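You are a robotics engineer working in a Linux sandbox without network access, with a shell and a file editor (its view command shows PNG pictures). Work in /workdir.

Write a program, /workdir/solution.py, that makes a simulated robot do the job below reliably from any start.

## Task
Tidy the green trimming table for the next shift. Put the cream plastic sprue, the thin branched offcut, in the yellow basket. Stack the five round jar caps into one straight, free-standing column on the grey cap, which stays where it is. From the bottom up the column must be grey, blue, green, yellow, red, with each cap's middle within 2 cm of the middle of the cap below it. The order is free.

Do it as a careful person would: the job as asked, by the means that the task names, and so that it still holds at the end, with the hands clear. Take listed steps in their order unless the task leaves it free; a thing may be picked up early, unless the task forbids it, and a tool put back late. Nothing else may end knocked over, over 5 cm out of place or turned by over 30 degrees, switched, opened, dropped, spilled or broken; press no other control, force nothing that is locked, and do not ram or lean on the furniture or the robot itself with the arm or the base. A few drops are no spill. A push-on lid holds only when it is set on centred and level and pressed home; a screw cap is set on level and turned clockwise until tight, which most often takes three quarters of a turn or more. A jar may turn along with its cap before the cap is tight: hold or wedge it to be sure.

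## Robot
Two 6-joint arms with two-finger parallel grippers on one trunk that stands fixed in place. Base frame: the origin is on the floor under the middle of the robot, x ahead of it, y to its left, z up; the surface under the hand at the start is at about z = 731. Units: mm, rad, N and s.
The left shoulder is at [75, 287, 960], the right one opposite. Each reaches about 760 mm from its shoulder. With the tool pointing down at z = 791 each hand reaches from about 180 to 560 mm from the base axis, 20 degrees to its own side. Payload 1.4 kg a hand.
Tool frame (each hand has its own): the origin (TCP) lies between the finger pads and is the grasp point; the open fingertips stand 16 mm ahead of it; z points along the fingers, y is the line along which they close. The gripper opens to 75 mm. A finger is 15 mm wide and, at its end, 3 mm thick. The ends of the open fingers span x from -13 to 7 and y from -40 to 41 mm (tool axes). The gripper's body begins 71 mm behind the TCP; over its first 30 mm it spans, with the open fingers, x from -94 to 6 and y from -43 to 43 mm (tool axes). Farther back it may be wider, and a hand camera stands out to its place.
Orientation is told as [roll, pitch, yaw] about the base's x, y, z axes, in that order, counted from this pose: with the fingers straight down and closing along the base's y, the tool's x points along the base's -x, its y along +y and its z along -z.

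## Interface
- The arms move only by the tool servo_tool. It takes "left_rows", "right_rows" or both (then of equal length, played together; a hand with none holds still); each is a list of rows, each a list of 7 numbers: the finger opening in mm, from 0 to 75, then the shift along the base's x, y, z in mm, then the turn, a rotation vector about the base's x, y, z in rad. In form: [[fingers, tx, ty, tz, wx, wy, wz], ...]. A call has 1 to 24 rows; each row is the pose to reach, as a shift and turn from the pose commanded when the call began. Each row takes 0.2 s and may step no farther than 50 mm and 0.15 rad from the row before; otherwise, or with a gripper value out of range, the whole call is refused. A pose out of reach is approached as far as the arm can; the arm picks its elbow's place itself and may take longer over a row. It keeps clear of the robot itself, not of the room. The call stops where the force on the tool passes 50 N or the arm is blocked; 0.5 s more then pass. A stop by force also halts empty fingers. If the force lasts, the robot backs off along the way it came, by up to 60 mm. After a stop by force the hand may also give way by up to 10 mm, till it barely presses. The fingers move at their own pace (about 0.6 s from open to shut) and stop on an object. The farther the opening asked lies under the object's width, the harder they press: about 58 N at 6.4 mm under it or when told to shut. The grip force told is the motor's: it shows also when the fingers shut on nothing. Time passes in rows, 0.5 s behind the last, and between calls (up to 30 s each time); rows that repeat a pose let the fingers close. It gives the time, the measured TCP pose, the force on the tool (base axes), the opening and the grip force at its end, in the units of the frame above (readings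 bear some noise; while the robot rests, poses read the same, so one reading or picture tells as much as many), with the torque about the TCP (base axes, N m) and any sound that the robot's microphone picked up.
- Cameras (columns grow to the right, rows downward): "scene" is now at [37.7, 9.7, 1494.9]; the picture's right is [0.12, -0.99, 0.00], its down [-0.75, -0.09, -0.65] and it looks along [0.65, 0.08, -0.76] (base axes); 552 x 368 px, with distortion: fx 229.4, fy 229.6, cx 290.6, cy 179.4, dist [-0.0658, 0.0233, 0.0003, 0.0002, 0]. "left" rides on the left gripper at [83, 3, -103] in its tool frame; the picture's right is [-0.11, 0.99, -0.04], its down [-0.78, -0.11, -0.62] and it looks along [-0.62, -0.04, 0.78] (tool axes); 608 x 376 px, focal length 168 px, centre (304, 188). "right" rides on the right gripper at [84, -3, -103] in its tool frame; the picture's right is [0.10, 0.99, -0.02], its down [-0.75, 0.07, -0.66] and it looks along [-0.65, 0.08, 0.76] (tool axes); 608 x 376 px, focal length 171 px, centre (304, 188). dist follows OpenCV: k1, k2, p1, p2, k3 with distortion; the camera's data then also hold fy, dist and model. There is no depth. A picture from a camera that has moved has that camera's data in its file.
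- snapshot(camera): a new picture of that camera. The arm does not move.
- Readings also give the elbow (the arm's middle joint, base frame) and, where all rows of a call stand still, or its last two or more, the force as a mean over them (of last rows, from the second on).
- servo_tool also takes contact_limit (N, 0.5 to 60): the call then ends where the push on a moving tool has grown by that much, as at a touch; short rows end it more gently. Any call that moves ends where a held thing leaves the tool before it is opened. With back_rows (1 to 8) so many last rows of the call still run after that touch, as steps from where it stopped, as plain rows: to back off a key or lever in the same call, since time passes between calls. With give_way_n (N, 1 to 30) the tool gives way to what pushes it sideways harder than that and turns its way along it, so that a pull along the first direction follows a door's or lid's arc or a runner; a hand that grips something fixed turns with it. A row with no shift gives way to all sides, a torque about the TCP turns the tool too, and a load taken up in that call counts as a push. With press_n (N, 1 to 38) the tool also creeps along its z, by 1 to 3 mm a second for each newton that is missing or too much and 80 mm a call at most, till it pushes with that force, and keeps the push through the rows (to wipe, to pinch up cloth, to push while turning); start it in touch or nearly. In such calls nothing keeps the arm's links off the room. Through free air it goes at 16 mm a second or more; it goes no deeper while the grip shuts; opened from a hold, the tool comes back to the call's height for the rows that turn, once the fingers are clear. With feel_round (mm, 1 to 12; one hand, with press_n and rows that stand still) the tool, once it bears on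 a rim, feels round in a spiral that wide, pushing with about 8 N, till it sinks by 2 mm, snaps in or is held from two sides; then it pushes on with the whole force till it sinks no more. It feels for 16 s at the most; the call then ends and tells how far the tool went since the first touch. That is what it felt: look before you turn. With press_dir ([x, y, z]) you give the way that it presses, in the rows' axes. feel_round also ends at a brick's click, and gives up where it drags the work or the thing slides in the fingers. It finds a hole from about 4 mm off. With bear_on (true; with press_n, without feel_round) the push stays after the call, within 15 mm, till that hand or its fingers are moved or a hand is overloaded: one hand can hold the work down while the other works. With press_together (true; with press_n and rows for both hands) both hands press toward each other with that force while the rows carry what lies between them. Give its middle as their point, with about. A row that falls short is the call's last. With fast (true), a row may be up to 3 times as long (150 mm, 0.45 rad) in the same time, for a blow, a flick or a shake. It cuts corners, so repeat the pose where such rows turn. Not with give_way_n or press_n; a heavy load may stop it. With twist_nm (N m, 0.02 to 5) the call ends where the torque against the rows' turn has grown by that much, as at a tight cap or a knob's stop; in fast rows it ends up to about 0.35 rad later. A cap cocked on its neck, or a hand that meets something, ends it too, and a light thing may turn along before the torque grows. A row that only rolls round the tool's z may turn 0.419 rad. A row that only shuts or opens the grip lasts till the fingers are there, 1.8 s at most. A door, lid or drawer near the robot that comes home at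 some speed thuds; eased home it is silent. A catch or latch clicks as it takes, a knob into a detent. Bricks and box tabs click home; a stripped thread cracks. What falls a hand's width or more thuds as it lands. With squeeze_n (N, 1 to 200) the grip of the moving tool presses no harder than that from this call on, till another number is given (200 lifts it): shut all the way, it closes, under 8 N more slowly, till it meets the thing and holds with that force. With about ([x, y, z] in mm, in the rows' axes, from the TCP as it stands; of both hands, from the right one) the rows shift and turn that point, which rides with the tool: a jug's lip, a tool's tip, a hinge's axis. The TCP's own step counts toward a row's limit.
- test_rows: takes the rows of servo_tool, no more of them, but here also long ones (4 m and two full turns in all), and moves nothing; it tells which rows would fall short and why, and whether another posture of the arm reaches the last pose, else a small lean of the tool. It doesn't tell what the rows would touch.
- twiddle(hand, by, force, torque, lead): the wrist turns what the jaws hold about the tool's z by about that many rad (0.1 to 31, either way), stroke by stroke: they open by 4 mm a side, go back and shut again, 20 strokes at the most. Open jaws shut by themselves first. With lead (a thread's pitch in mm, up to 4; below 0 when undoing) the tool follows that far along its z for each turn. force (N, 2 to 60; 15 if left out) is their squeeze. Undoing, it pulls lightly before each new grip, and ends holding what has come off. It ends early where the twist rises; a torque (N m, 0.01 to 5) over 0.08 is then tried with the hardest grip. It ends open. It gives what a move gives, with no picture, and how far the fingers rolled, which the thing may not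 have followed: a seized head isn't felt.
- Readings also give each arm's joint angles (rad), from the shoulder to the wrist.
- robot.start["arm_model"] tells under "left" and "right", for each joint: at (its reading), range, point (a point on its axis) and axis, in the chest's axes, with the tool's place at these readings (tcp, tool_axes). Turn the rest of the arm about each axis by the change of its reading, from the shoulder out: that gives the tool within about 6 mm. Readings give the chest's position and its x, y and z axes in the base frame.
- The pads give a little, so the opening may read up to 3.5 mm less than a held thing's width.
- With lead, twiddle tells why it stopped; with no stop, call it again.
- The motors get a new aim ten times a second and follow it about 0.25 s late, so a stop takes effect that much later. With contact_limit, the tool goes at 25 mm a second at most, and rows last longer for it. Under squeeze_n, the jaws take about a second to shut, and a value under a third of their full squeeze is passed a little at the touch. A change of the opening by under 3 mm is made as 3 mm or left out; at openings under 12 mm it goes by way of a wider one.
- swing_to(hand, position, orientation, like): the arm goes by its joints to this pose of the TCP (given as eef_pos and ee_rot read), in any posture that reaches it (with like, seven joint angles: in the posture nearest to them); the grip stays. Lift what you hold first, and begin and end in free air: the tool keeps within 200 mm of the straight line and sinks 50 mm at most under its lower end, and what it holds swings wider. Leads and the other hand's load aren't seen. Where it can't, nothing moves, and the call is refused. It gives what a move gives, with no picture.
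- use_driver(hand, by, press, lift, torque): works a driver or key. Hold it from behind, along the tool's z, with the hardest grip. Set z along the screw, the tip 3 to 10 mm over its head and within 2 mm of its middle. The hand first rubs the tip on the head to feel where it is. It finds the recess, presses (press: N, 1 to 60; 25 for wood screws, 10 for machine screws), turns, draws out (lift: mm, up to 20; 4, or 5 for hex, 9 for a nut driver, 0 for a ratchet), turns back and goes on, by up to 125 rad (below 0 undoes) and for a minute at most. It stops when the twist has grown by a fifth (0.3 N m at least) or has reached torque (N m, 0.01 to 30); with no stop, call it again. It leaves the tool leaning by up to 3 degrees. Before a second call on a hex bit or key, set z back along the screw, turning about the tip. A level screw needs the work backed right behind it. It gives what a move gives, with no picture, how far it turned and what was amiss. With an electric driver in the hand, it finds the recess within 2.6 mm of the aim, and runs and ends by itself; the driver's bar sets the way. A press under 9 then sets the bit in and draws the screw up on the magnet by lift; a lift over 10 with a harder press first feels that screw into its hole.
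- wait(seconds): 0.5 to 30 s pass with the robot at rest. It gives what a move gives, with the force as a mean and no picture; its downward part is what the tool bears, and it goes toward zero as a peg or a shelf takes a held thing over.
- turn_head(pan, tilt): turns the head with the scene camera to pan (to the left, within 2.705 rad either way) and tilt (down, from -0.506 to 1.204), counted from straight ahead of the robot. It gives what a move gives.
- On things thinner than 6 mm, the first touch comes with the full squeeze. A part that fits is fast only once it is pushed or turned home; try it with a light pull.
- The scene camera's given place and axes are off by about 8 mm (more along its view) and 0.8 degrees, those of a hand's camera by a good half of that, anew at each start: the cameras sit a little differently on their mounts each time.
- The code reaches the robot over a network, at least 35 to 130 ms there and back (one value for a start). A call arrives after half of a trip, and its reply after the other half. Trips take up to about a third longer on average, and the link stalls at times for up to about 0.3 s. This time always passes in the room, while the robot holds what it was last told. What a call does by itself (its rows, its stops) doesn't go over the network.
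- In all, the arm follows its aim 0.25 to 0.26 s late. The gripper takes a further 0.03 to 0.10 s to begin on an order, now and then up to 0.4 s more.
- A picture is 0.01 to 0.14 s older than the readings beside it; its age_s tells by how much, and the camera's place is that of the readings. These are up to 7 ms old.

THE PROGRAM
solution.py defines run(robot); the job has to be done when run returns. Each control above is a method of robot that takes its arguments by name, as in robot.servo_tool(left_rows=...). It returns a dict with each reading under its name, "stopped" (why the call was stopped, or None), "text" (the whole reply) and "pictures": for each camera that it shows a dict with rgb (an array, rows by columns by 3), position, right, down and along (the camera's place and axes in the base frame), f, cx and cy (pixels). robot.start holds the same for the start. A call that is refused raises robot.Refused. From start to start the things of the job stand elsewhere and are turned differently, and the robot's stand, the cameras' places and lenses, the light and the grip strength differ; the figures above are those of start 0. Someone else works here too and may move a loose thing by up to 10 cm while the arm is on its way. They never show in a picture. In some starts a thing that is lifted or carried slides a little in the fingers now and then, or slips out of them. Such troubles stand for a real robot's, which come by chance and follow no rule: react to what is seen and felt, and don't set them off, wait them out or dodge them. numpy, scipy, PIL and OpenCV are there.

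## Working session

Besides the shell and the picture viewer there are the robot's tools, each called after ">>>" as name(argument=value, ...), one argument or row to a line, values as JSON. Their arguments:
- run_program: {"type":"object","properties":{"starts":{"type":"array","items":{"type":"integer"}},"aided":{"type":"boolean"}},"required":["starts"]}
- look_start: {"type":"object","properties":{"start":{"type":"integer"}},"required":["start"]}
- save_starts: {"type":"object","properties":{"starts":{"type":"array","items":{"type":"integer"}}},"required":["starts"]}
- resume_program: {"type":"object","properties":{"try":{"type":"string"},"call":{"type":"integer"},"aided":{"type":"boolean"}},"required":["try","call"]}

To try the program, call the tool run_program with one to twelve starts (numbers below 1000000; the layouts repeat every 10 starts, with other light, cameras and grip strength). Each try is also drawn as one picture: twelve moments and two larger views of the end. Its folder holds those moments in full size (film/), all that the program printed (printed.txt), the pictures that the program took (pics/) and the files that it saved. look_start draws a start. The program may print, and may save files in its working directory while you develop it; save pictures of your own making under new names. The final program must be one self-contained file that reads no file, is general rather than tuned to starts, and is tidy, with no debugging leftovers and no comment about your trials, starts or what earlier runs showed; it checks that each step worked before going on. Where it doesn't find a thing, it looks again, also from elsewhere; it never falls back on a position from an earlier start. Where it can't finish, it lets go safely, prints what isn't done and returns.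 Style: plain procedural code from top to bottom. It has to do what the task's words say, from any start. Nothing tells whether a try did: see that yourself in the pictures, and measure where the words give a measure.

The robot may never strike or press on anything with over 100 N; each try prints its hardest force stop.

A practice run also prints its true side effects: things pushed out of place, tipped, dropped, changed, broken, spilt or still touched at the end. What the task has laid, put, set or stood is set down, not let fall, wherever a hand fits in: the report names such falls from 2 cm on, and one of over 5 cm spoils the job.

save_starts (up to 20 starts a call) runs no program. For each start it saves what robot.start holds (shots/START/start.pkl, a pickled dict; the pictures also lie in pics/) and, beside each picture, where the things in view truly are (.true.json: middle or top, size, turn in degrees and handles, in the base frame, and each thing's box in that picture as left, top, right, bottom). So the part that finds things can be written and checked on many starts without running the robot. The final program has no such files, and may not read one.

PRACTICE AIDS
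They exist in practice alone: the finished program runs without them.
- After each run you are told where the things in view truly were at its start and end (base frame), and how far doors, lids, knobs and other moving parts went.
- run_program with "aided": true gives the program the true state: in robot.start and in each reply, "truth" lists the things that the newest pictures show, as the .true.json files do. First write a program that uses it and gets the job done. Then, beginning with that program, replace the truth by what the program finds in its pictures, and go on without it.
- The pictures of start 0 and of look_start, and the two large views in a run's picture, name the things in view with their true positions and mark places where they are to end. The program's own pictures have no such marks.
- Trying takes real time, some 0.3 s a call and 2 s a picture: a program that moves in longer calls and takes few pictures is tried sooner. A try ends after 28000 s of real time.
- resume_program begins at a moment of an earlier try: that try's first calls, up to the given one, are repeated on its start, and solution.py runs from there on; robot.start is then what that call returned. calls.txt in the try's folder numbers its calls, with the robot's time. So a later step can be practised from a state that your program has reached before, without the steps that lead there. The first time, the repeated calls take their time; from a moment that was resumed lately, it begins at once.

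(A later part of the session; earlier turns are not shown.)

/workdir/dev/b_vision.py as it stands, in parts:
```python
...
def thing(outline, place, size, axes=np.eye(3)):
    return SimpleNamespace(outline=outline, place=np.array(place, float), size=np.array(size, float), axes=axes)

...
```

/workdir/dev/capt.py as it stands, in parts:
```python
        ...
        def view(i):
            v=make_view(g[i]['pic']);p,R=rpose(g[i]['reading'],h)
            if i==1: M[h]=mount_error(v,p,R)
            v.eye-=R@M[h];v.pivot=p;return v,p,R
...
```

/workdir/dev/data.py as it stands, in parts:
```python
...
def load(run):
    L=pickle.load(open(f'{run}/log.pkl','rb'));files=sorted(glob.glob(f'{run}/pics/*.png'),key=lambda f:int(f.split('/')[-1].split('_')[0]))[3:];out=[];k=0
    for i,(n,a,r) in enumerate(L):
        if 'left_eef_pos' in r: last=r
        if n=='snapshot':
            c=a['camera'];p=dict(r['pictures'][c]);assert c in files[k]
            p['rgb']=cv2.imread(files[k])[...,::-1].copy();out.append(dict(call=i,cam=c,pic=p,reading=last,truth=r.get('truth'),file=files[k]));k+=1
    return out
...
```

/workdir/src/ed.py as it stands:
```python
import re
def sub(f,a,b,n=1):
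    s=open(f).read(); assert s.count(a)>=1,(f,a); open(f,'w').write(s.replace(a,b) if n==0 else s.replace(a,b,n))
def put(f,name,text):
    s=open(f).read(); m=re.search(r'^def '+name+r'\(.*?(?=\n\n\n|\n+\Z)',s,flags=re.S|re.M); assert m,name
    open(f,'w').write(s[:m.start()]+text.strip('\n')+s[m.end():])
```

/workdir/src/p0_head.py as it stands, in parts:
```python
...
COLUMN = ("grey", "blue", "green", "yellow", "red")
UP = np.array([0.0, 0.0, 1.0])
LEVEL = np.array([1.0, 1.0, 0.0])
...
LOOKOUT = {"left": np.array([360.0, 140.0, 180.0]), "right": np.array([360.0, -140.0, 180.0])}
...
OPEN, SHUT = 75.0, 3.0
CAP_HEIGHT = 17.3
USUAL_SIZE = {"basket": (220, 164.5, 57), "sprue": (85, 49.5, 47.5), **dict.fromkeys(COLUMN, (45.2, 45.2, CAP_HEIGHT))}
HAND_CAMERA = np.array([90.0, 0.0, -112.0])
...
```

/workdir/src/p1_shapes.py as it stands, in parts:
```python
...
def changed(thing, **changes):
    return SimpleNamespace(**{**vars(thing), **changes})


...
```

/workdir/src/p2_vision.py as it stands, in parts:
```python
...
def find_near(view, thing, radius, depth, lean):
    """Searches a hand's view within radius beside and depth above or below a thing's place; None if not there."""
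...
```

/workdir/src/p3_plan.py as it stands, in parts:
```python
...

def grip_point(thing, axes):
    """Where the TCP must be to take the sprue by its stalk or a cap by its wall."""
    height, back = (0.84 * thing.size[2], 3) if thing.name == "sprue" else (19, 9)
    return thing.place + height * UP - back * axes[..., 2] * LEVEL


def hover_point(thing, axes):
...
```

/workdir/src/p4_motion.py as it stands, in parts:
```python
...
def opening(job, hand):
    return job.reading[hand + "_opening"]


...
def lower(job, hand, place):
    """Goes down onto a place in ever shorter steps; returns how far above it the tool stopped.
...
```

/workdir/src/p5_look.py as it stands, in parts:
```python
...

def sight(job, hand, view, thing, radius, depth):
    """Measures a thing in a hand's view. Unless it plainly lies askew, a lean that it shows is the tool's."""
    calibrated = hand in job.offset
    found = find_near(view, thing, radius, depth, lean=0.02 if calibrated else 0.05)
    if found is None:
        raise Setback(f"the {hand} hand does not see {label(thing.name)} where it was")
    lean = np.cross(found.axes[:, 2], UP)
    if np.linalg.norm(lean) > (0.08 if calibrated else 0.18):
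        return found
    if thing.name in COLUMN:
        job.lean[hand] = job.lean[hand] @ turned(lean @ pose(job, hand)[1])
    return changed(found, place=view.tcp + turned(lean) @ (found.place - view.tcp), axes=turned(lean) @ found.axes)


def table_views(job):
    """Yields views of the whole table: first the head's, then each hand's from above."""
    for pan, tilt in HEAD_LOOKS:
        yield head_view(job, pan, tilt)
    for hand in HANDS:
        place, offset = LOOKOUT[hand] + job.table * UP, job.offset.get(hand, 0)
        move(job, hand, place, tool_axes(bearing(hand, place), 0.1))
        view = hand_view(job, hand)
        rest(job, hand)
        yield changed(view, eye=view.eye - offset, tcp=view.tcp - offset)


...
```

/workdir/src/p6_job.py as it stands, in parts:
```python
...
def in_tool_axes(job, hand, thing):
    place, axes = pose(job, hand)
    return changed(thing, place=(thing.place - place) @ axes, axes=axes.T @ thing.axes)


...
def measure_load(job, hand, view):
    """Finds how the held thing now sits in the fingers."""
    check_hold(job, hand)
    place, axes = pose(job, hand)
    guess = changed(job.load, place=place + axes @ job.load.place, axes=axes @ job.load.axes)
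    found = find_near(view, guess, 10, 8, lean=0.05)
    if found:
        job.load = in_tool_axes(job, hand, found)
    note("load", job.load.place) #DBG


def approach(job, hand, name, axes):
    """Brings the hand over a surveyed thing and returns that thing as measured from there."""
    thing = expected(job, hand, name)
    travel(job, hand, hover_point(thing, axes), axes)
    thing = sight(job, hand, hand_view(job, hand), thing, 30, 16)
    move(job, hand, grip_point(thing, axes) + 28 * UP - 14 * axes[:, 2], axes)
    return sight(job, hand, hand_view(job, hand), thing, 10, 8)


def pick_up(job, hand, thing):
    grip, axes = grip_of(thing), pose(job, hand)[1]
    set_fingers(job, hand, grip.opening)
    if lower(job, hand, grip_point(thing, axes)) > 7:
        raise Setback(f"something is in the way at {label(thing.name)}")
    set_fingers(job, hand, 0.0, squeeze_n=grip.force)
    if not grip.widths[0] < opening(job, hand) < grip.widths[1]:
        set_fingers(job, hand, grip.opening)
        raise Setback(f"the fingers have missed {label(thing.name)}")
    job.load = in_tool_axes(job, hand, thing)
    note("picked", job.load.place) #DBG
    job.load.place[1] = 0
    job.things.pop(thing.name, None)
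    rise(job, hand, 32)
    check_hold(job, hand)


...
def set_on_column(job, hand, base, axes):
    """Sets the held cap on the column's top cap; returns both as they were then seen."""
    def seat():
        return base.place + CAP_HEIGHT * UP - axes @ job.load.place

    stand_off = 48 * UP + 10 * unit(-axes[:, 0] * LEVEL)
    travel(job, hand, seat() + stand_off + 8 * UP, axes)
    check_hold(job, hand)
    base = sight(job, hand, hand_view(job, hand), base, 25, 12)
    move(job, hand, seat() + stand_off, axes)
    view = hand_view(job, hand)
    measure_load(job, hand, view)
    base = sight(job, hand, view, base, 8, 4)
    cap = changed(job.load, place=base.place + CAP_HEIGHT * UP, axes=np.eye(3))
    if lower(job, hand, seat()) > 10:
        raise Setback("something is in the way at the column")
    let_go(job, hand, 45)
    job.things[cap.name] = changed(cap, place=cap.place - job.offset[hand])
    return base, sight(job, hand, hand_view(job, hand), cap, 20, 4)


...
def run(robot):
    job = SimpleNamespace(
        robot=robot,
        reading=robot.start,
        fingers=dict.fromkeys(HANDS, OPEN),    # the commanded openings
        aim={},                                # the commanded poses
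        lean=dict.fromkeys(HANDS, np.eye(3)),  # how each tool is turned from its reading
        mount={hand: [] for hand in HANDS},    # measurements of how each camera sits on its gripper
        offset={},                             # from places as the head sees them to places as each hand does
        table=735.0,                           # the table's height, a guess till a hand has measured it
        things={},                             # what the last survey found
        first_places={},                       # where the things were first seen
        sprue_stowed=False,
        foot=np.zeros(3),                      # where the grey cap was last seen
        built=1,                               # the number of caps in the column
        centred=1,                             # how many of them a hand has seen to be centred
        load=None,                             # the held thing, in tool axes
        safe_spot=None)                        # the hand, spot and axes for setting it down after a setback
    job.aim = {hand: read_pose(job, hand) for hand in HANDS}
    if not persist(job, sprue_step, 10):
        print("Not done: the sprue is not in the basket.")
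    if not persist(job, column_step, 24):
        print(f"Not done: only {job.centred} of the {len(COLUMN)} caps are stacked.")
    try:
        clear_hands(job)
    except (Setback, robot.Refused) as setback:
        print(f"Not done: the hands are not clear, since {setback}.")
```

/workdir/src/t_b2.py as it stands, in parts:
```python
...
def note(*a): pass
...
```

View /workdir/runs/013_start38/film.png

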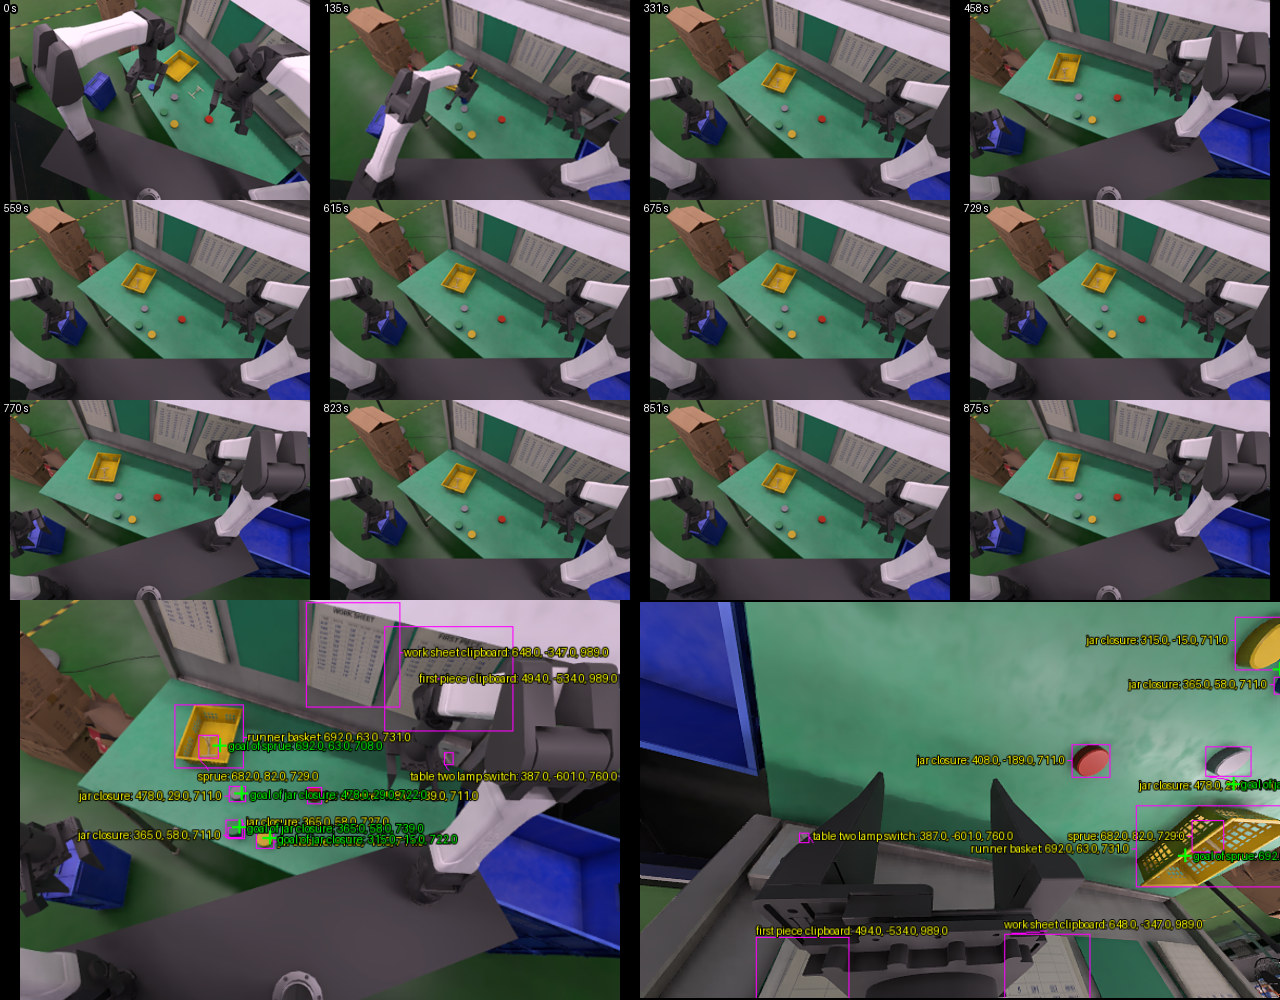

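```bash
cd /workdir/src && sed -n '/^\[105\]/,/^\[148\]/p' /workdir/runs/013_start38/notes.txt | cut -c1-150; grep mount /workdir/runs/013_start38/notes.txt | head -5; cat rel.py; ls /workdir/runs/013_start38/pics | head -40
```

```text
[105] sight green [366.1 43.9 704.4] off [-0.1 -0.9 0.6] lean [-0.5 0.1] q 62.0
[106]    lower [3.9 -4.0 -42.7] lag 2.1 pushed 0.0
[107]    lower [2.2 -2.8 -27.8] lag 1.8 pushed 0.0
[108]    lower [1.1 -1.5 -19.3] lag 2.1 pushed 0.0
[109]    lower [0.5 -0.6 -13.7] lag 1.8 pushed 0.0
[110]    lower [0.2 -0.6 -10.6] lag 1.8 pushed 0.0
[111]    lower [-0.7 0.2 -9.4] lag 2.6 pushed 2.0
[112]    lower [-0.6 0.8 -7.2] lag 2.4 pushed 0.0
[113]    lower [-1.6 1.6 -6.7] lag 3.9 pushed 2.0
[114]    lower [-1.8 1.6 -5.3] lag 4.5 pushed 0.0
[115]    lower [-1.9 1.8 -3.7] lag 4.9 pushed 0.0
[116]    lower [-1.0 1.1 -2.6] lag 5.8 pushed 2.0
[117] picked [5.9 0.7 20.6]
[118] hold 43.0
[118] lift 18
[121] hold 43.0
[122] sight blue [479.4 16.3 722.4] off [-0.6 1.7 2.4] lean [0.2 0.1] q 80.7
[124] hold 43.0
[124] sight green [488.8 8.1 796.1] off [-0.7 0.1 2.0] lean [0.3 -0.2] q 66.6
[124] load [5.8 -0.3 18.6]
[124] sight blue [479.7 16.3 722.2] off [-0.1 -0.0 -0.1] lean [0.1 -0.1] q 80.8
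[124]    lower [-8.9 7.9 -56.6] lag 6.5 pushed 0.0
[125]    lower [-0.8 1.2 -36.2] lag 1.1 pushed 0.0
[126]    lower [-1.3 0.3 -28.1] lag 5.0 pushed 0.0
[127]    lower [-2.8 0.6 -20.9] lag 6.7 pushed 0.0
[128]    lower [0.1 -0.5 -14.8] lag 6.5 pushed 0.0
[129]    lower [0.3 -0.4 -8.1] lag 3.3 pushed 0.0
[130]    lower [1.3 -0.1 -7.1] lag 4.3 pushed 2.0
[131]    lower [1.2 0.4 -4.5] lag 3.7 pushed 0.0
[132]    lower [0.8 -0.6 -3.0] lag 4.2 pushed 0.0
[133]    lower [-1.3 -0.1 -1.0] lag 4.2 pushed 0.0
[133] hold 43.0
[136] sight green [477.2 6.3 740.0] off [-2.6 -9.9 0.5] lean [-0.0 0.1] q 76.2
[136] seated [-2.6 -9.8 17.7]
[137]    lower [-1.6 -11.0 -33.4] lag -8.4 pushed 0.0
[138]    lower [-2.2 -4.5 -33.7] lag 2.9 pushed 10.9
[139]    lower [-4.6 -1.0 -26.2] lag 6.4 pushed 0.0
[140]    lower [-2.6 0.6 -19.5] lag 7.8 pushed 0.0
[141]    lower [-0.8 0.2 -13.3] lag 7.0 pushed 0.0
[142]    lower [0.4 -0.3 -10.2] lag 6.8 pushed 0.0
[143]    lower [0.3 -0.2 -8.8] lag 7.4 pushed 0.0
[144]    lower [0.3 -0.4 -6.4] lag 7.0 pushed 0.0
[145]    lower [1.6 -0.6 -3.2] lag 5.8 pushed 0.0
[146]    lower [2.1 -1.2 0.7] lag 3.9 pushed 0.0
[147] picked [1.9 -0.5 18.4]
[148] hold 42.6
[6] mount [8.9 0.8 -2.5] 81.6
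[8] mount [8.7 0.8 -2.7] 79.0
[10] mount [8.7 1.1 -2.9] 79.0
[21] mount [8.3 1.4 -2.0] 79.7
[23] mount [8.7 1.2 -2.2] 78.9
import sys,glob,pickle,re,numpy as np
N=('sprue','basket','blue','grey','green','yellow','red');C=('grey','blue','green','yellow','red')
rows=[]
for r in sorted(sum([glob.glob(f'/workdir/runs/{a}_start*') for a in sys.argv[1:]],[])):
    L=pickle.load(open(r+'/log.pkl','rb'));notes=open(r+'/notes.txt').read()
    for k,name in re.findall(r'\[(\d+)\] sight (\w+) .*\n.*seated',notes):
        k=int(k);base=C[C.index(name)-1];c=lambda i,n:np.array(L[i][2]['truth'][N.index(n)]['centre'])
        h='left' if 'left_rows' in L[k-1][1] else 'right'
        j=max(i for i in range(k) if L[i][0]=='servo_tool' and L[i][1].get(h+'_rows',[[9]])[0][0]==0)
        rows.append((r[-7:],name,h,c(j,name)-c(j,base),c(k,name)-c(j,name),c(k,base)-c(j,base),c(j,base)-c(j-4,base),np.round(np.subtract(L[k-2][2][h+'_eef_pos'],L[j][2][h+'_eef_pos']),1)))
for x in rows:
    if np.hypot(*x[4][:2])>2.5 or np.hypot(*x[5][:2])>2 or np.hypot(*x[6][:2])>2: print(*x)
print(len(rows),'drop',np.bincount([int(max(-x[4][2],0)) for x in rows]),'pre offset',np.bincount([round(np.hypot(*x[3][:2])) for x in rows]))
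000_left.json
000_left.png
000_right.json
000_right.png
000_scene.json
000_scene.png
005_scene.json
005_scene.png
008_left.json
008_left.png
010_left.json
010_left.png
012_left.json
012_left.png
017_scene.json
017_scene.png
020_scene.json
020_scene.png
027_left.json
027_left.png
029_left.json
029_left.png
050_left.json
050_left.png
055_left.json
055_left.png
075_scene.json
075_scene.png
077_scene.json
077_scene.png
080_left.json
080_left.png
082_left.json
082_left.png
102_left.json
102_left.png
104_left.json
104_left.png
118_left.json
118_left.png
```

```bash
cd /workdir/src && python rel.py 009 010 012 013 2>&1 | cut -c1-160; python - <<'E'
import pickle,numpy as np
L=pickle.load(open('/workdir/runs/013_start38/log.pkl','rb'))
for i in range(128,137):
    n,a,x=L[i]
    if n=='servo_tool': print(i,x['left_eef_pos'],x['left_ee_rot'],x['left_ft_force'],x['left_opening'],x['left_finger_force'],[(t['centre'],t['yaw'],t.get('tilt')) for t in x['truth'][2:5]])
print(L[134][2]['text'])
print(L[134][2]['truth'][2])
E
```

```text
start19 green right [-2.  0. 21.] [-5. -3. -4.] [0. 0. 0.] [0. 0. 0.] [-0.4  0.3  0.1]
start19 blue left [ 0.  2. 21.] [ 0. -4. -4.] [0. 0. 0.] [0. 0. 0.] [ 0.4 -0.8 -1.1]
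start19 green right [ 0.  0. 21.] [ 2. -4. -4.] [0. 0. 0.] [0. 0. 0.] [ 0.2 -0.1 -0.2]
start38 green left [ 0.  2. 17.] [-4. -9.  0.] [-3. -6.  0.] [1. 0. 0.] [-1.  -0.2 -1.3]
start39 yellow right [ 0.  1. 23.] [ 3.  4. -6.] [1. 1. 0.] [0. 0. 0.] [0.  0.1 0. ]
146 drop [39 30 31 29 12  3  2] pre offset [14 37 46 35 13  1]
128 [479.1, 17.4, 773.7] [0.038, -0.426, -0.608] [-1.1, 0.4, 1.6] 43.0 16.1 [([478.0, 27.0, 727.0], 58.0, 0), ([478.0, 29.0, 711.0], -39.0, 0), ([477.0, 30.0, 758.0], 51.0, 0)]
129 [478.9, 17.3, 767.0] [0.037, -0.426, -0.609] [-4.5, 2.6, 1.3] 43.0 15.5 [([478.0, 27.0, 727.0], 58.0, 0), ([478.0, 29.0, 711.0], -39.0, 0), ([477.0, 29.0, 751.0], 51.0, 0)]
130 [477.9, 17.0, 766.0] [0.037, -0.424, -0.611] [-7.0, 3.8, 1.4] 43.0 16.1 [([478.0, 27.0, 727.0], 58.0, 0), ([478.0, 29.0, 711.0], -39.0, 0), ([477.0, 30.0, 750.0], 51.0, 0)]
131 [478.0, 16.5, 763.4] [0.039, -0.422, -0.61] [-5.6, 4.7, 2.4] 43.0 16.5 [([478.0, 27.0, 727.0], 58.0, 0), ([478.0, 29.0, 711.0], -39.0, 0), ([477.0, 30.0, 747.0], 51.0, 0)]
132 [478.4, 17.5, 761.9] [0.038, -0.42, -0.609] [0.1, 0.2, 2.3] 43.0 16.3 [([478.0, 27.0, 727.0], 58.0, 0), ([478.0, 29.0, 711.0], -39.0, 0), ([477.0, 30.0, 746.0], 51.0, 0)]
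133 [480.5, 17.0, 759.9] [0.038, -0.421, -0.608] [-6.3, 3.2, 2.6] 43.0 15.6 [([479.0, 27.0, 727.0], 58.0, 0), ([478.0, 29.0, 711.0], -39.0, 0), ([479.0, 29.0, 744.0], 51.0, 0)]
134 [479.5, 16.8, 758.6] [0.038, -0.421, -0.609] [-2.1, 2.0, 0.8] 75.0 0.1 [([476.0, 21.0, 727.0], 58.0, 0), ([478.0, 29.0, 711.0], -39.0, 0), ([475.0, 20.0, 744.0], 51.0, 0)]
135 [476.3, 19.6, 791.0] [0.038, -0.396, -0.609] [2.5, -1.2, -2.4] 75.0 0.0 [([476.0, 21.0, 727.0], 58.0, 0), ([478.0, 29.0, 711.0], -39.0, 0), ([475.0, 20.0, 744.0], 51.0, 0)]
time: 205.7
left_eef_pos: [479.5, 16.8, 758.6]
left_ee_rot: [0.038, -0.421, -0.609]
left_ft_force: [-2.1, 2.0, 0.8]
left_mean force: [-1.11, 0.97, 0.66]
left_moment: [-0.04, -0.01, -0.03]
left_opening: 75.0
left_finger_force: 0.1
left_joint angles: [0.606, 0.916, 0.0, 1.414, 0.391, 1.607, -0.003]
left_elbow: [249.1, 169.0, 1121.1]
right_eef_pos: [290.7, -379.8, 887.8]
right_ee_rot: [-0.003, -0.004, -0.335]
right_ft_force: [1.1, 1.1, 0.9]
right_mean force: [1.02, 0.68, 1.04]
right_moment: [-0.03, 0.03, -0.06]
right_opening: 75.0
right_finger_force: 0.0
right_joint angles: [-0.332, 0.126, 0.0, 2.065, 0.948, 1.574, 0.005]
right_elbow: [110.1, -316.9, 1222.1]
left joints allow a turn about the tool's z of: [2.094, -2.094]
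chest position: [-0.0, -0.1, 959.9]
chest axes: [[1.0, 0.0, 0.0], [0.0, 1.0, 0.0], [0.0, 0.0, 1.0]]
head pan, tilt: [0.0, 0.998]
{'name': 'jar closure', 'centre': [476.0, 21.0, 727.0], 'size': [44.0, 44.0, 17.0], 'yaw': 58.0, 'tilt': 0, 'foot_top_z': [719.0, 736.0]}
```

```bash
cd /workdir/src && cat > t_size.py <<'E'
import sys,glob,pickle,re,numpy as np
N=('sprue','basket','blue','grey','green','yellow','red')
rows=[]
for r in sorted(sum([glob.glob(f'/workdir/runs/{a}_start*') for a in sys.argv[1:]],[]),key=lambda r:int(r.split('start')[1])%10):
    L=pickle.load(open(r+'/log.pkl','rb'));notes=open(r+'/notes.txt').read()
    T=[x[2]['truth'] for x in L if x[2].get('truth') and len(x[2]['truth'])>=7]
    dz=(T[-1][6]['centre'][2]-T[-1][3]['centre'][2])/4
    h=[float(x) for x in re.findall(r'hold (\S+)\n.*sight (?:blue|green|yellow|red).*\n.*load',notes)]
    p=np.array([[float(v) for v in x.split()] for x in re.findall(r'picked \[(.*)\]',notes)])
    l=np.array([[float(v) for v in x.split()] for x in re.findall(r'load \[(.*)\]',notes)])
    n=min(len(p),len(l))
    tl=re.findall(r'plan \w+ \w+ tilt (\d+)',notes)
    print(r[-11:],[int(t['size'][0]) for t in T[0][2:7]],dz,'open',h,'picked z',p[1:n,2],'load z',l[1:n,2],'x',l[1:n,0])
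E
python t_size.py 009 010 012 013
```

```text
Traceback (most recent call last):
  File "/workdir/src/t_size.py", line 10, in <module>
    l=np.array([[float(v) for v in x.split()] for x in re.findall(r'load \[(.*)\]',notes)])
                 ~~~~~^^^
ValueError: could not convert string to float: '25.9]'
```

```bash
cd /workdir/src && sed -i 's/\\\[(\.\*)\\\]/\\[(.*?)\\]/g' t_size.py && python t_size.py 009 010 012 013
```

```text
010_start20 [46, 46, 46, 46, 46] 17.5 open [] picked z [20.2 19.3 18.  16.5] load z [18.7 20.4 18.5 16.1] x [6.  4.9 2.7 5.1]
013_start30 [46, 46, 46, 46, 46] 17.5 open [45.4, 44.5, 45.3, 44.2] picked z [18.8 20.  16.1 19.4] load z [16.6 20.2 15.7 19.1] x [5.3 5.1 3.  3.6]
009_start11 [46, 46, 46, 46, 46] 17.25 open [] picked z [19.3 19.  18.  18.4] load z [20.  19.6 18.1 17.3] x [3.2 2.5 1.7 2.5]
010_start21 [46, 46, 46, 46, 46] 17.0 open [] picked z [17.7 18.7 18.5 19.3] load z [18.  18.2 19.9 18. ] x [5.7 3.9 2.3 5.2]
013_start31 [46, 46, 46, 46, 46] 17.0 open [44.6, 43.9, 44.9, 44.9] picked z [17.5 19.6 16.9 20.2] load z [18.6 20.2 17.4 20.9] x [3.8 6.3 3.5 5.8]
013_start51 [46, 46, 46, 46, 46] 17.25 open [44.5, 43.9, 45.0, 45.0] picked z [18.5 18.  19.4 17.7] load z [17.5 18.9 19.9 16.9] x [5.8 0.8 2.6 3.7]
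009_start12 [45, 45, 45, 45, 45] 18.0 open [] picked z [19.6 18.9 17.8 18.5] load z [24.6 19.  17.4 17.9] x [2.6 3.3 1.9 2.6]
010_start22 [45, 45, 45, 45, 45] 18.0 open [] picked z [18.4 18.8 18.4 18.5] load z [17.1 17.8 17.8 17.5] x [3.8 2.6 1.9 3. ]
012_start32 [45, 45, 45, 45, 45] 18.0 open [] picked z [19.9 19.  18.7 19.8] load z [18.7 17.7 17.4 17.6] x [3.2 3.8 2.3 3.9]
013_start42 [45, 45, 45, 45, 45] 18.0 open [43.5, 43.7, 44.2, 43.9] picked z [19.4 18.7 18.5 19.7] load z [17.6 19.5 18.2 18.3] x [2.6 2.5 2.7 2.1]
009_start13 [46, 46, 46, 46, 46] 17.0 open [] picked z [18.7 19.  18.3 19.5] load z [18.8 20.1 18.8 18.3] x [6.1 4.1 2.7 6.7]
010_start23 [46, 46, 46, 46, 46] 17.0 open [] picked z [18.9 19.5 19.9 18. ] load z [18.  20.1 19.3 16.4] x [3.8 3.6 5.8 9. ]
012_start23 [46, 46, 46, 46, 46] 17.0 open [] picked z [18.4 19.  17.5 19.6] load z [17.5 19.  16.7 18. ] x [7.  4.8 5.  7. ]
013_start33 [46, 46, 46, 46, 46] 17.0 open [44.5, 44.5, 44.5, 44.5] picked z [18.7 18.8 20.1 19.5] load z [18.7 17.9 21.6 17.7] x [4.4 4.4 2.7 7.4]
009_start14 [46, 46, 46, 46, 46] 17.0 open [] picked z [18.3 17.5 19.  19.4] load z [17.9 18.4 19.  20. ] x [4.2 3.7 5.2 4.9]
010_start24 [46, 46, 46, 46, 46] 17.0 open [] picked z [18.4 17.9 18.4 18.6] load z [16.9 18.6 18.6 17.7] x [6.5 3.2 8.8 5.7]
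013_start34 [46, 46, 46, 46, 46] 17.0 open [44.1, 43.9, 44.3, 44.1] picked z [18.4 18.4 19.1 20.9] load z [17.9 18.  18.8 19.4] x [2.5 4.7 6.4 2.5]
009_start15 [45, 45, 45, 45, 45] 17.0 open [] picked z [19.1 19.2 18.6 20. ] load z [19.3 18.7 19.3 19.4] x [4.1 6.9 3.6 4.4]
010_start25 [45, 45, 45, 45, 45] 17.0 open [] picked z [18.9 18.7 18.9 19.3] load z [18.1 17.2 18.8 19.5] x [5.3 5.8 4.4 4.3]
012_start35 [45, 45, 45, 45, 45] 17.0 open [] picked z [19.2 18.5 19.4 19.3] load z [19.3 17.  18.8 18.8] x [2.5 3.8 3.4 4.1]
013_start45 [45, 45, 45, 45, 45] 17.0 open [44.2, 43.9, 43.0, 44.2] picked z [19.6 19.9 19.2 18.9] load z [18.7 18.5 22.3 17.7] x [3.1 3.9 4.4 4.5]
009_start16 [46, 46, 46, 46, 46] 17.75 open [] picked z [17.7 18.7 19.8 19.9] load z [18.2 19.2 21.  18.2] x [3.  2.3 1.7 7.8]
010_start26 [46, 46, 46, 46, 46] 17.75 open [] picked z [19.1 17.3 19.7 18.8] load z [19.8 18.6 21.  16.4] x [4.1 0.2 2.6 6. ]
013_start36 [46, 46, 46, 46, 46] 17.75 open [44.3, 43.9, 44.6, 44.6] picked z [17.  18.9 19.8 19. ] load z [17.1 19.9 20.  16.4] x [2.9 1.4 3.6 7.3]
010_start27 [45, 45, 45, 45, 45] 0.0 open [] picked z [19.9 19.7] load z [18.9 19. ] x [6.5 4.6]
010_start17 [45, 45, 45, 45, 45] 0.0 open [] picked z [21.1 18.5] load z [19.4 17.8] x [3.9 4.7]
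012_start37 [45, 45, 45, 45, 45] 17.25 open [] picked z [19.  19.8 19.6 20.5] load z [17.4 18.6 17.5 19.4] x [7.3 3.9 6.2 3.2]
012_start17 [45, 45, 45, 45, 45] 17.25 open [] picked z [20.7 19.3 19.1 19.6] load z [18.9 18.7 18.1 18.5] x [4.9 2.3 4.5 5.2]
013_start47 [45, 45, 45, 45, 45] 17.25 open [42.5, 43.1, 43.7, 42.5] picked z [19.8 19.5 20.1 20.7] load z [20.6 19.9 18.7 19.8] x [7.6 3.5 5.7 5.4]
010_start28 [44, 44, 44, 44, 44] 16.5 open [] picked z [28.9 30.3 28.5 20.5 20.7 20.1 21.8] load z [39.4 46.5 45.7 17.9 18.6 19.9 19.7] x [20.9 24.  21.6  8.5  7.   4.6  7.2]
010_start18 [44, 44, 44, 44, 44] 0.0 open [] picked z [30.3 21.4 21.4 20.8] load z [39.5 20.9 21.  19.4] x [25.   8.2  7.2 10.1]
012_start28 [44, 44, 44, 44, 44] 16.5 open [] picked z [20.2 20.3 20.5 21.7] load z [17.9 18.3 18.2 20.4] x [8.7 5.6 6.3 6.6]
012_start18 [44, 44, 44, 44, 44] 16.5 open [] picked z [20.6 20.1 21.1 19.9] load z [18.4 19.8 20.7 17.8] x [12.4  7.6  6.8  9.5]
013_start38 [44, 44, 44, 44, 44] 0.0 open [43.1, 43.0] picked z [21.  20.6] load z [18.4 18.6] x [5.8 5.8]
010_start19 [46, 46, 46, 46, 46] 17.5 open [] picked z [19.1 19.7 20.  18.8 20.1] load z [20.  21.4 23.6 19.  21.1] x [6.7 2.7 4.4 3.3 2.3]
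012_start19 [46, 46, 46, 46, 46] 17.5 open [] picked z [18.5 20.1 18.5 18.8] load z [20.9 21.7 19.4 19.4] x [6.4 4.5 3.2 4.1]
013_start39 [46, 46, 46, 46, 46] 17.5 open [44.4, 44.9, 44.2, 45.1] picked z [21.1 19.8 20.6 20.1] load z [21.2 20.8 20.3 19.5] x [4.8 5.3 3.7 3.1]
013_start29 [46, 46, 46, 46, 46] 17.25 open [44.3, 45.4, 44.3, 45.1] picked z [19.5 19.4 18.8 21. ] load z [20.  20.3 19.4 21.3] x [4.4 3.5 2.6 5.4]
```

```bash
cd /workdir/src && cat slides.py; python slides.py 013; grep "survey blue\|SETBACK\|sight blue" /workdir/runs/013_start38/notes.txt | sed -n 28,60p | cut -c1-140
```

```text
import sys,glob,pickle,re,numpy as np
from scipy.spatial.transform import Rotation as Rot
N=('sprue','basket','blue','grey','green','yellow','red')
for r in sorted(sum([glob.glob(f'/workdir/runs/{a}_start*') for a in sys.argv[1:]],[])):
    L=pickle.load(open(r+'/log.pkl','rb'));held=None
    for i,(n,a,x) in enumerate(L):
        if n!='servo_tool' or not x.get('truth'): continue
        h='left' if 'left_rows' in a else 'right';p=np.array(x[h+'_eef_pos']);R=Rot.from_euler('xyz',x[h+'_ee_rot']).as_matrix()
        if a[h+'_rows'][0][0]!=0: held=None;continue
        C=np.array([t['centre'] for t in x['truth'][:7]])
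        if held is None: k=np.linalg.norm(C-p,axis=1).argmin();held=[k,None,0,i]
        k=held[0];rel=(C[k]-p)@R;t=x['truth'][k]['tilt']
        if held[1] is not None and (np.linalg.norm(rel-held[1])>3.5 and np.linalg.norm(a[h+'_rows'][-1][1:4])<80 or np.linalg.norm(rel-held[1])>9 or k and abs(t-held[2])>2): print(r[-11:],held[3],i,N[k],(rel-held[1]).round(),held[2],t,x[h+'_opening'])
        held[1:3]=rel,t
013_start33 166 169 yellow [ 7. -7.  1.] 1 1 44.5
013_start33 210 213 red [-8. -7.  3.] 1 1 44.5
013_start33 210 216 red [-4.  4.  0.] 1 1 44.5
013_start34 33 36 sprue [ 4. -9. -0.] 2 2 5.2
013_start36 77 78 blue [-1. -1. -2.] 0 3 44.3
013_start36 160 163 yellow [  7. -10.  -0.] 2 2 44.6
013_start45 169 171 yellow [-8. -1. -7.] 1 0 43.0
[190] survey blue [356.2 206.9 702.7] 43.3 q 28.4
[190] SETBACK the blue cap is not to be seen
[192] survey blue [275.4 417.6 702.7] 45.0 q 14.6
[194] survey blue [274.0 428.3 702.7] 45.1 q 16.0
[196] survey blue [273.5 408.1 702.7] 45.8 q 13.0
[199] survey blue [493.3 16.3 702.7] 45.3 q 43.0
[201] sight blue [487.1 15.6 631.7] off [-6.2 -0.7 -71.0] lean [-0.0 -0.0] q 0.0
[201] SETBACK the left hand does not see the blue cap where it was
[204] survey blue [273.6 417.5 702.7] 44.6 q 12.6
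[206] survey blue [273.8 428.4 702.7] 44.9 q 13.9
[208] survey blue [272.8 407.9 702.7] 45.2 q 15.0
[211] survey blue [493.3 16.2 702.7] 45.1 q 50.9
[213] sight blue [500.6 -1.2 679.0] off [7.3 -17.4 -23.7] lean [1.0 -5.1] q 42.4
[215] sight blue [502.8 -15.5 666.2] off [-1.1 2.3 -18.8] lean [-0.4 0.0] q 1.2
[215] SETBACK the left hand does not see the blue cap where it was
[219] survey blue [275.4 418.2 702.7] 45.3 q 14.4
[221] survey blue [274.3 428.9 702.7] 45.3 q 13.3
[223] survey blue [272.2 407.5 702.7] 45.0 q 13.9
[226] survey blue [493.4 16.3 702.7] 45.4 q 31.4
[229] survey blue [355.8 208.6 702.7] 43.6 q 30.3
[229] SETBACK the blue cap is not to be seen
[231] survey blue [274.3 418.0 702.7] 44.6 q 15.5
[233] survey blue [274.1 427.9 702.7] 45.0 q 17.1
[235] survey blue [273.0 407.9 702.7] 45.2 q 15.1
[238] survey blue [493.4 16.2 702.7] 45.2 q 43.6
[240] sight blue [488.0 20.9 632.1] off [-5.4 4.8 -70.6] lean [0.0 0.0] q 0.0
[240] SETBACK the left hand does not see the blue cap where it was
[243] survey blue [274.6 417.4 702.7] 44.8 q 13.8
[245] survey blue [273.7 428.3 702.7] 44.8 q 18.7
[247] survey blue [272.3 408.0 702.7] 45.4 q 15.5
[250] survey blue [493.1 16.8 702.7] 45.2 q 44.3
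[252] sight blue [500.9 -2.7 676.2] off [7.8 -19.5 -26.5] lean [1.0 -3.8] q 44.2
[254] sight blue [492.2 0.2 670.1] off [-12.1 15.4 -10.8] lean [-0.1 -0.1] q 9.3
```

```bash
cd /workdir/src && cp -r /workdir/src /workdir/dev/v013 && python - <<'E'
from ed import *
sub('p0_head.py','''CAP_HEIGHT = 17.3
USUAL_SIZE = {"basket": (220, 164.5, 57), "sprue": (85, 49.5, 47.5), **dict.fromkeys(COLUMN, (45.2, 45.2, CAP_HEIGHT))}''','''PAD_GIVE = 1.3
CAP_WIDTH, CAP_HEIGHT = 45.5, 17.3
USUAL_SIZE = {"basket": (220, 164.5, 57), "sprue": (85, 49.5, 47.5),
              **dict.fromkeys(COLUMN, (CAP_WIDTH, CAP_WIDTH, CAP_HEIGHT))}''')
put('p3_plan.py','grip_point','''
def grip_point(thing, axes):
    """Where the TCP must be to take the sprue by its stalk, or a cap by its wall with the fingertips above its foot."""
    height, back = (0.84 * thing.size[2], 3) if thing.name == "sprue" else (21, 9)
    return thing.place + height * UP - back * axes[..., 2] * LEVEL
''')
sub('p5_look.py','''def sight(job, hand, view, thing, radius, depth):''','''def gauged(job, thing):
    """Gives a cap the width that the fingers have felt, since a hand's camera tells its distance by that."""
    width = np.mean(job.cap_widths or CAP_WIDTH)
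    return changed(thing, size=np.array([width, width, CAP_HEIGHT])) if thing.name in COLUMN else thing


def sight(job, hand, view, thing, radius, depth):''')
sub('p5_look.py','found = find_near(view, thing, radius, depth, lean=0.02','found = find_near(view, gauged(job, thing), radius, depth, lean=0.02')
sub('p5_look.py','''        place, offset = LOOKOUT[hand] + job.table * UP, job.offset.get(hand, 0)''','''        place = LOOKOUT[hand] + job.table * UP''')
sub('p5_look.py','yield changed(view, eye=view.eye - offset, tcp=view.tcp - offset)','yield changed(view, eye=view.eye - job.offset.get(hand, 0), tcp=None)')
sub('p6_job.py','found = find_near(view, guess, 10, 8, lean=0.05)','found = find_near(view, gauged(job, guess), 10, 8, lean=0.05)')
sub('p6_job.py','''    job.load = in_tool_axes(job, hand, thing)
    note("picked"''','''    if thing.name in COLUMN:
        job.cap_widths.append(opening(job, hand) + PAD_GIVE)
    job.load = in_tool_axes(job, hand, thing)
    note("picked"''')
sub('p6_job.py','if lower(job, hand, seat()) > 10:','if lower(job, hand, seat() - 1.5 * UP) > 11:')
sub('p6_job.py','''        things={},  ''','''        cap_widths=[],                         # as felt by the fingers
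        things={},  ''')
E
sh build.sh
```

```text
990 ../solution.py
```

>>> run_program(
  starts=[38,48,49,40,52,57,46,55],
  aided=true,
)

```text
start 38: the program ran to its end; ended at 382 s after 244 calls; force stops 0; side effects: none; picture: runs/014_start38/film.png
truly, at the start (base frame, mm): sprue middle [564.0, -86.0, 726.0], turned 150.0 degrees; runner basket middle [692.0, 63.0, 731.0], turned 156.0 degrees; jar closure middle [501.0, 178.0, 711.0], turned 76.0 degrees; jar closure middle [478.0, 30.0, 711.0], turned -39.0 degrees; jar closure middle [364.0, 59.0, 711.0], turned 46.0 degrees; jar closure middle [315.0, -15.0, 711.0], turned 103.0 degrees; jar closure middle [408.0, -189.0, 711.0], turned -108.0 degrees; work sheet clipboard middle [648.0, -347.0, 989.0], turned -129.0 degrees; first piece clipboard middle [494.0, -534.0, 989.0], turned -129.0 degrees
truly, at the end (base frame, mm): sprue middle [679.0, 82.0, 729.0], turned 167.0 degrees; runner basket middle [692.0, 63.0, 731.0], turned 156.0 degrees; jar closure middle [479.0, 27.0, 727.0], turned 58.0 degrees; jar closure middle [478.0, 29.0, 711.0], turned -39.0 degrees; jar closure middle [480.0, 28.0, 744.0], turned 51.0 degrees; jar closure middle [481.0, 27.0, 760.0], turned 126.0 degrees; jar closure middle [478.0, 24.0, 777.0], turned -88.0 degrees; table two lamp switch middle [387.0, -601.0, 760.0], turned to 0.0 degrees (shut 0.0, open 90.0); first piece clipboard middle [494.0, -534.0, 989.0], turned -129.0 degrees; work sheet clipboard middle [648.0, -347.0, 989.0], turned -129.0 degrees
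truly, parts that move: table two lamp switch turns from 0 (shut) to 90 (open) degrees: 0 at the start, 0 to 0 on the way, 0 at the end
Looking again: the left hand does not see the yellow cap where it was

start 48: the program ran to its end; ended at 395 s after 248 calls; force stops 0; side effects: none; picture: runs/014_start48/film.png
truly, at the start (base frame, mm): sprue middle [564.0, -86.0, 726.0], turned 150.0 degrees; runner basket middle [692.0, 63.0, 731.0], turned 156.0 degrees; jar closure middle [501.0, 178.0, 711.0], turned 76.0 degrees; jar closure middle [478.0, 30.0, 711.0], turned -39.0 degrees; jar closure middle [364.0, 59.0, 711.0], turned 46.0 degrees; jar closure middle [315.0, -15.0, 711.0], turned 103.0 degrees; jar closure middle [408.0, -189.0, 711.0], turned -108.0 degrees; work sheet clipboard middle [648.0, -347.0, 989.0], turned -129.0 degrees; first piece clipboard middle [494.0, -534.0, 989.0], turned -129.0 degrees
truly, at the end (base frame, mm): sprue middle [688.0, 78.0, 729.0], turned 167.0 degrees; runner basket middle [692.0, 63.0, 731.0], turned 156.0 degrees; jar closure middle [480.0, 27.0, 727.0], turned 70.0 degrees; jar closure middle [478.0, 29.0, 711.0], turned -39.0 degrees; jar closure middle [480.0, 29.0, 744.0], turned 51.0 degrees; jar closure middle [481.0, 30.0, 760.0], turned 121.0 degrees; jar closure middle [478.0, 29.0, 777.0], turned -88.0 degrees; table two lamp switch middle [387.0, -601.0, 760.0], turned to 0.0 degrees (shut 0.0, open 90.0); first piece clipboard middle [494.0, -534.0, 989.0], turned -129.0 degrees; work sheet clipboard middle [648.0, -347.0, 989.0], turned -129.0 degrees
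truly, parts that move: table two lamp switch turns from 0 (shut) to 90 (open) degrees: 0 at the start, 0 to 0 on the way, 0 at the end
Looking again: the left hand does not see the blue cap where it was

start 49: the program ran to its end; ended at 400 s after 254 calls; force stops 0; side effects: none; picture: runs/014_start49/film.png
truly, at the start (base frame, mm): sprue middle [583.0, -203.0, 753.0], turned 16.0 degrees; runner basket middle [709.0, -16.0, 760.0], turned 105.0 degrees; jar closure middle [565.0, 119.0, 740.0], turned 112.0 degrees; jar closure middle [422.0, 42.0, 740.0], turned 64.0 degrees; jar closure middle [422.0, -152.0, 740.0], turned 124.0 degrees; jar closure middle [402.0, -45.0, 740.0], turned 56.0 degrees; jar closure middle [266.0, -198.0, 740.0], turned 168.0 degrees; work sheet clipboard middle [584.0, -482.0, 1031.0], turned -142.0 degrees; first piece clipboard middle [385.0, -639.0, 1031.0], turned -142.0 degrees
truly, at the end (base frame, mm): sprue middle [725.0, -52.0, 756.0], turned 23.0 degrees; runner basket middle [709.0, -16.0, 760.0], turned 105.0 degrees; jar closure middle [423.0, 43.0, 757.0], turned 97.0 degrees; jar closure middle [423.0, 42.0, 739.0], turned 64.0 degrees; jar closure middle [420.0, 44.0, 774.0], turned 145.0 degrees; jar closure middle [421.0, 45.0, 791.0], turned 67.0 degrees; jar closure middle [419.0, 49.0, 809.0], turned -164.0 degrees; first piece clipboard middle [385.0, -639.0, 1031.0], turned -142.0 degrees; table two lamp switch middle [260.0, -682.0, 791.0], turned to 0.0 degrees (shut 0.0, open 90.0); work sheet clipboard middle [584.0, -482.0, 1031.0], turned -142.0 degrees
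truly, parts that move: table two lamp switch turns from 0 (shut) to 90 (open) degrees: 0 at the start, 0 to 0 on the way, 0 at the end
Looking again: the left hand does not see the red cap where it was

start 40: the program ran to its end; ended at 349 s after 232 calls; force stops 0; side effects: none; picture: runs/014_start40/film.png
truly, at the start (base frame, mm): sprue middle [558.0, -78.0, 754.0], turned 54.0 degrees; runner basket middle [734.0, 93.0, 760.0], turned -153.0 degrees; jar closure middle [644.0, 265.0, 739.0], turned -88.0 degrees; jar closure middle [485.0, 84.0, 739.0], turned 20.0 degrees; jar closure middle [404.0, -54.0, 739.0], turned 145.0 degrees; jar closure middle [294.0, -106.0, 739.0], turned 61.0 degrees; jar closure middle [407.0, -180.0, 739.0], turned -119.0 degrees
truly, at the end (base frame, mm): sprue middle [707.0, 83.0, 756.0], turned 82.0 degrees; runner basket middle [734.0, 93.0, 760.0], turned -153.0 degrees; jar closure middle [486.0, 84.0, 757.0], turned -111.0 degrees; jar closure middle [485.0, 84.0, 739.0], turned 20.0 degrees; jar closure middle [486.0, 84.0, 774.0], turned 165.0 degrees; jar closure middle [487.0, 85.0, 791.0], turned 93.0 degrees; jar closure middle [485.0, 84.0, 809.0], turned -96.0 degrees; table two lamp switch middle [392.0, -632.0, 790.0], turned to 0.0 degrees (shut 0.0, open 90.0); first piece clipboard middle [509.0, -571.0, 1031.0], turned -134.0 degrees; work sheet clipboard middle [685.0, -388.0, 1031.0], turned -134.0 degrees
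truly, parts that move: table two lamp switch turns from 0 (shut) to 90 (open) degrees: 0 at the start, 0 to 0 on the way, 0 at the end

start 52: the program ran to its end; ended at 458 s after 318 calls; force stops 0; side effects: none; picture: runs/014_start52/film.png
truly, at the start (base frame, mm): sprue middle [579.0, -69.0, 794.0], turned -68.0 degrees; runner basket middle [791.0, 105.0, 797.0], turned 40.0 degrees; jar closure middle [584.0, 273.0, 779.0], turned -165.0 degrees; jar closure middle [508.0, 114.0, 779.0], turned 110.0 degrees; jar closure middle [453.0, 185.0, 779.0], turned -64.0 degrees; jar closure middle [267.0, -41.0, 779.0], turned -37.0 degrees; jar closure middle [417.0, -70.0, 779.0], turned 158.0 degrees
truly, at the end (base frame, mm): sprue middle [757.0, 88.0, 797.0], turned -37.0 degrees; runner basket middle [790.0, 105.0, 797.0], turned 40.0 degrees; jar closure middle [505.0, 114.0, 797.0], turned 172.0 degrees; jar closure middle [508.0, 114.0, 779.0], turned 110.0 degrees; jar closure middle [503.0, 115.0, 815.0], turned -70.0 degrees; jar closure middle [502.0, 116.0, 833.0], turned 9.0 degrees; jar closure middle [500.0, 119.0, 851.0], turned -179.0 degrees; first piece clipboard middle [529.0, -503.0, 1082.0], turned -131.0 degrees; work sheet clipboard middle [690.0, -315.0, 1082.0], turned -131.0 degrees
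truly, parts that move: table two lamp switch turns from 0 (shut) to 90 (open) degrees: 0 at the start, 0 to 0 on the way, 0 at the end
Looking again: the left hand does not see the basket where it was
Looking again: the left hand does not see the basket where it was

start 57: the program ran to its end; ended at 354 s after 237 calls; force stops 0; side effects: none; picture: runs/014_start57/film.png
truly, at the start (base frame, mm): sprue middle [478.0, -283.0, 754.0], turned 125.0 degrees; runner basket middle [717.0, -58.0, 758.0], turned -134.0 degrees; jar closure middle [570.0, 99.0, 740.0], turned -160.0 degrees; jar closure middle [458.0, -2.0, 740.0], turned 90.0 degrees; jar closure middle [408.0, -84.0, 740.0], turned 169.0 degrees; jar closure middle [296.0, -233.0, 740.0], turned -37.0 degrees; jar closure middle [442.0, -193.0, 740.0], turned 172.0 degrees; work sheet clipboard middle [599.0, -493.0, 1030.0], turned -141.0 degrees; first piece clipboard middle [410.0, -648.0, 1031.0], turned -141.0 degrees
truly, at the end (base frame, mm): sprue middle [695.0, -77.0, 757.0], turned 142.0 degrees; runner basket middle [717.0, -58.0, 758.0], turned -134.0 degrees; jar closure middle [457.0, -1.0, 757.0], turned -176.0 degrees; jar closure middle [458.0, -2.0, 740.0], turned 90.0 degrees; jar closure middle [457.0, 1.0, 774.0], turned -180.0 degrees; jar closure middle [458.0, 1.0, 792.0], turned -7.0 degrees; jar closure middle [456.0, -2.0, 809.0], turned -166.0 degrees; first piece clipboard middle [410.0, -648.0, 1031.0], turned -141.0 degrees; table two lamp switch middle [291.0, -693.0, 791.0], turned to 0.0 degrees (shut 0.0, open 90.0); work sheet clipboard middle [599.0, -493.0, 1030.0], turned -141.0 degrees
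truly, parts that move: table two lamp switch turns from 0 (shut) to 90 (open) degrees: 0 at the start, 0 to 0 on the way, 0 at the end

start 46: the program ran to its end; ended at 367 s after 241 calls; force stops 0; side effects: none; picture: runs/014_start46/film.png
truly, at the start (base frame, mm): sprue middle [458.0, -98.0, 765.0], turned -100.0 degrees; runner basket middle [731.0, 45.0, 772.0], turned -71.0 degrees; jar closure middle [583.0, 153.0, 751.0], turned -32.0 degrees; jar closure middle [470.0, 116.0, 751.0], turned -144.0 degrees; jar closure middle [413.0, 28.0, 751.0], turned -145.0 degrees; jar closure middle [347.0, -66.0, 751.0], turned -62.0 degrees; jar closure middle [437.0, -224.0, 751.0], turned -178.0 degrees
truly, at the end (base frame, mm): sprue middle [698.0, 77.0, 768.0], turned -74.0 degrees; runner basket middle [731.0, 45.0, 772.0], turned -71.0 degrees; jar closure middle [470.0, 116.0, 768.0], turned -42.0 degrees; jar closure middle [470.0, 116.0, 751.0], turned -144.0 degrees; jar closure middle [468.0, 118.0, 786.0], turned -136.0 degrees; jar closure middle [467.0, 119.0, 804.0], turned -35.0 degrees; jar closure middle [466.0, 118.0, 822.0], turned -145.0 degrees; table two lamp switch middle [408.0, -633.0, 803.0], turned to -0.0 degrees (shut 0.0, open 90.0); first piece clipboard middle [522.0, -569.0, 1049.0], turned -132.0 degrees; work sheet clipboard middle [691.0, -385.0, 1049.0], turned -132.0 degrees
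truly, parts that move: table two lamp switch turns from 0 (shut) to 90 (open) degrees: -0 at the start, -0 to -0 on the way, -0 at the end

start 55: the program ran to its end; ended at 361 s after 238 calls; force stops 0; side effects: none; picture: runs/014_start55/film.png
truly, at the start (base frame, mm): sprue middle [486.0, 7.0, 734.0], turned -91.0 degrees; runner basket middle [522.0, 247.0, 740.0], turned 45.0 degrees; jar closure middle [270.0, 1.0, 720.0], turned -175.0 degrees; jar closure middle [306.0, 86.0, 720.0], turned -26.0 degrees; jar closure middle [363.0, -24.0, 720.0], turned 37.0 degrees; jar closure middle [404.0, -253.0, 720.0], turned 112.0 degrees; jar closure middle [305.0, -122.0, 720.0], turned 2.0 degrees
truly, at the end (base frame, mm): sprue middle [492.0, 222.0, 737.0], turned -62.0 degrees; runner basket middle [522.0, 247.0, 740.0], turned 45.0 degrees; jar closure middle [309.0, 87.0, 737.0], turned -161.0 degrees; jar closure middle [306.0, 86.0, 720.0], turned -26.0 degrees; jar closure middle [308.0, 88.0, 754.0], turned 51.0 degrees; jar closure middle [307.0, 88.0, 771.0], turned 161.0 degrees; jar closure middle [307.0, 91.0, 788.0], turned 10.0 degrees
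```

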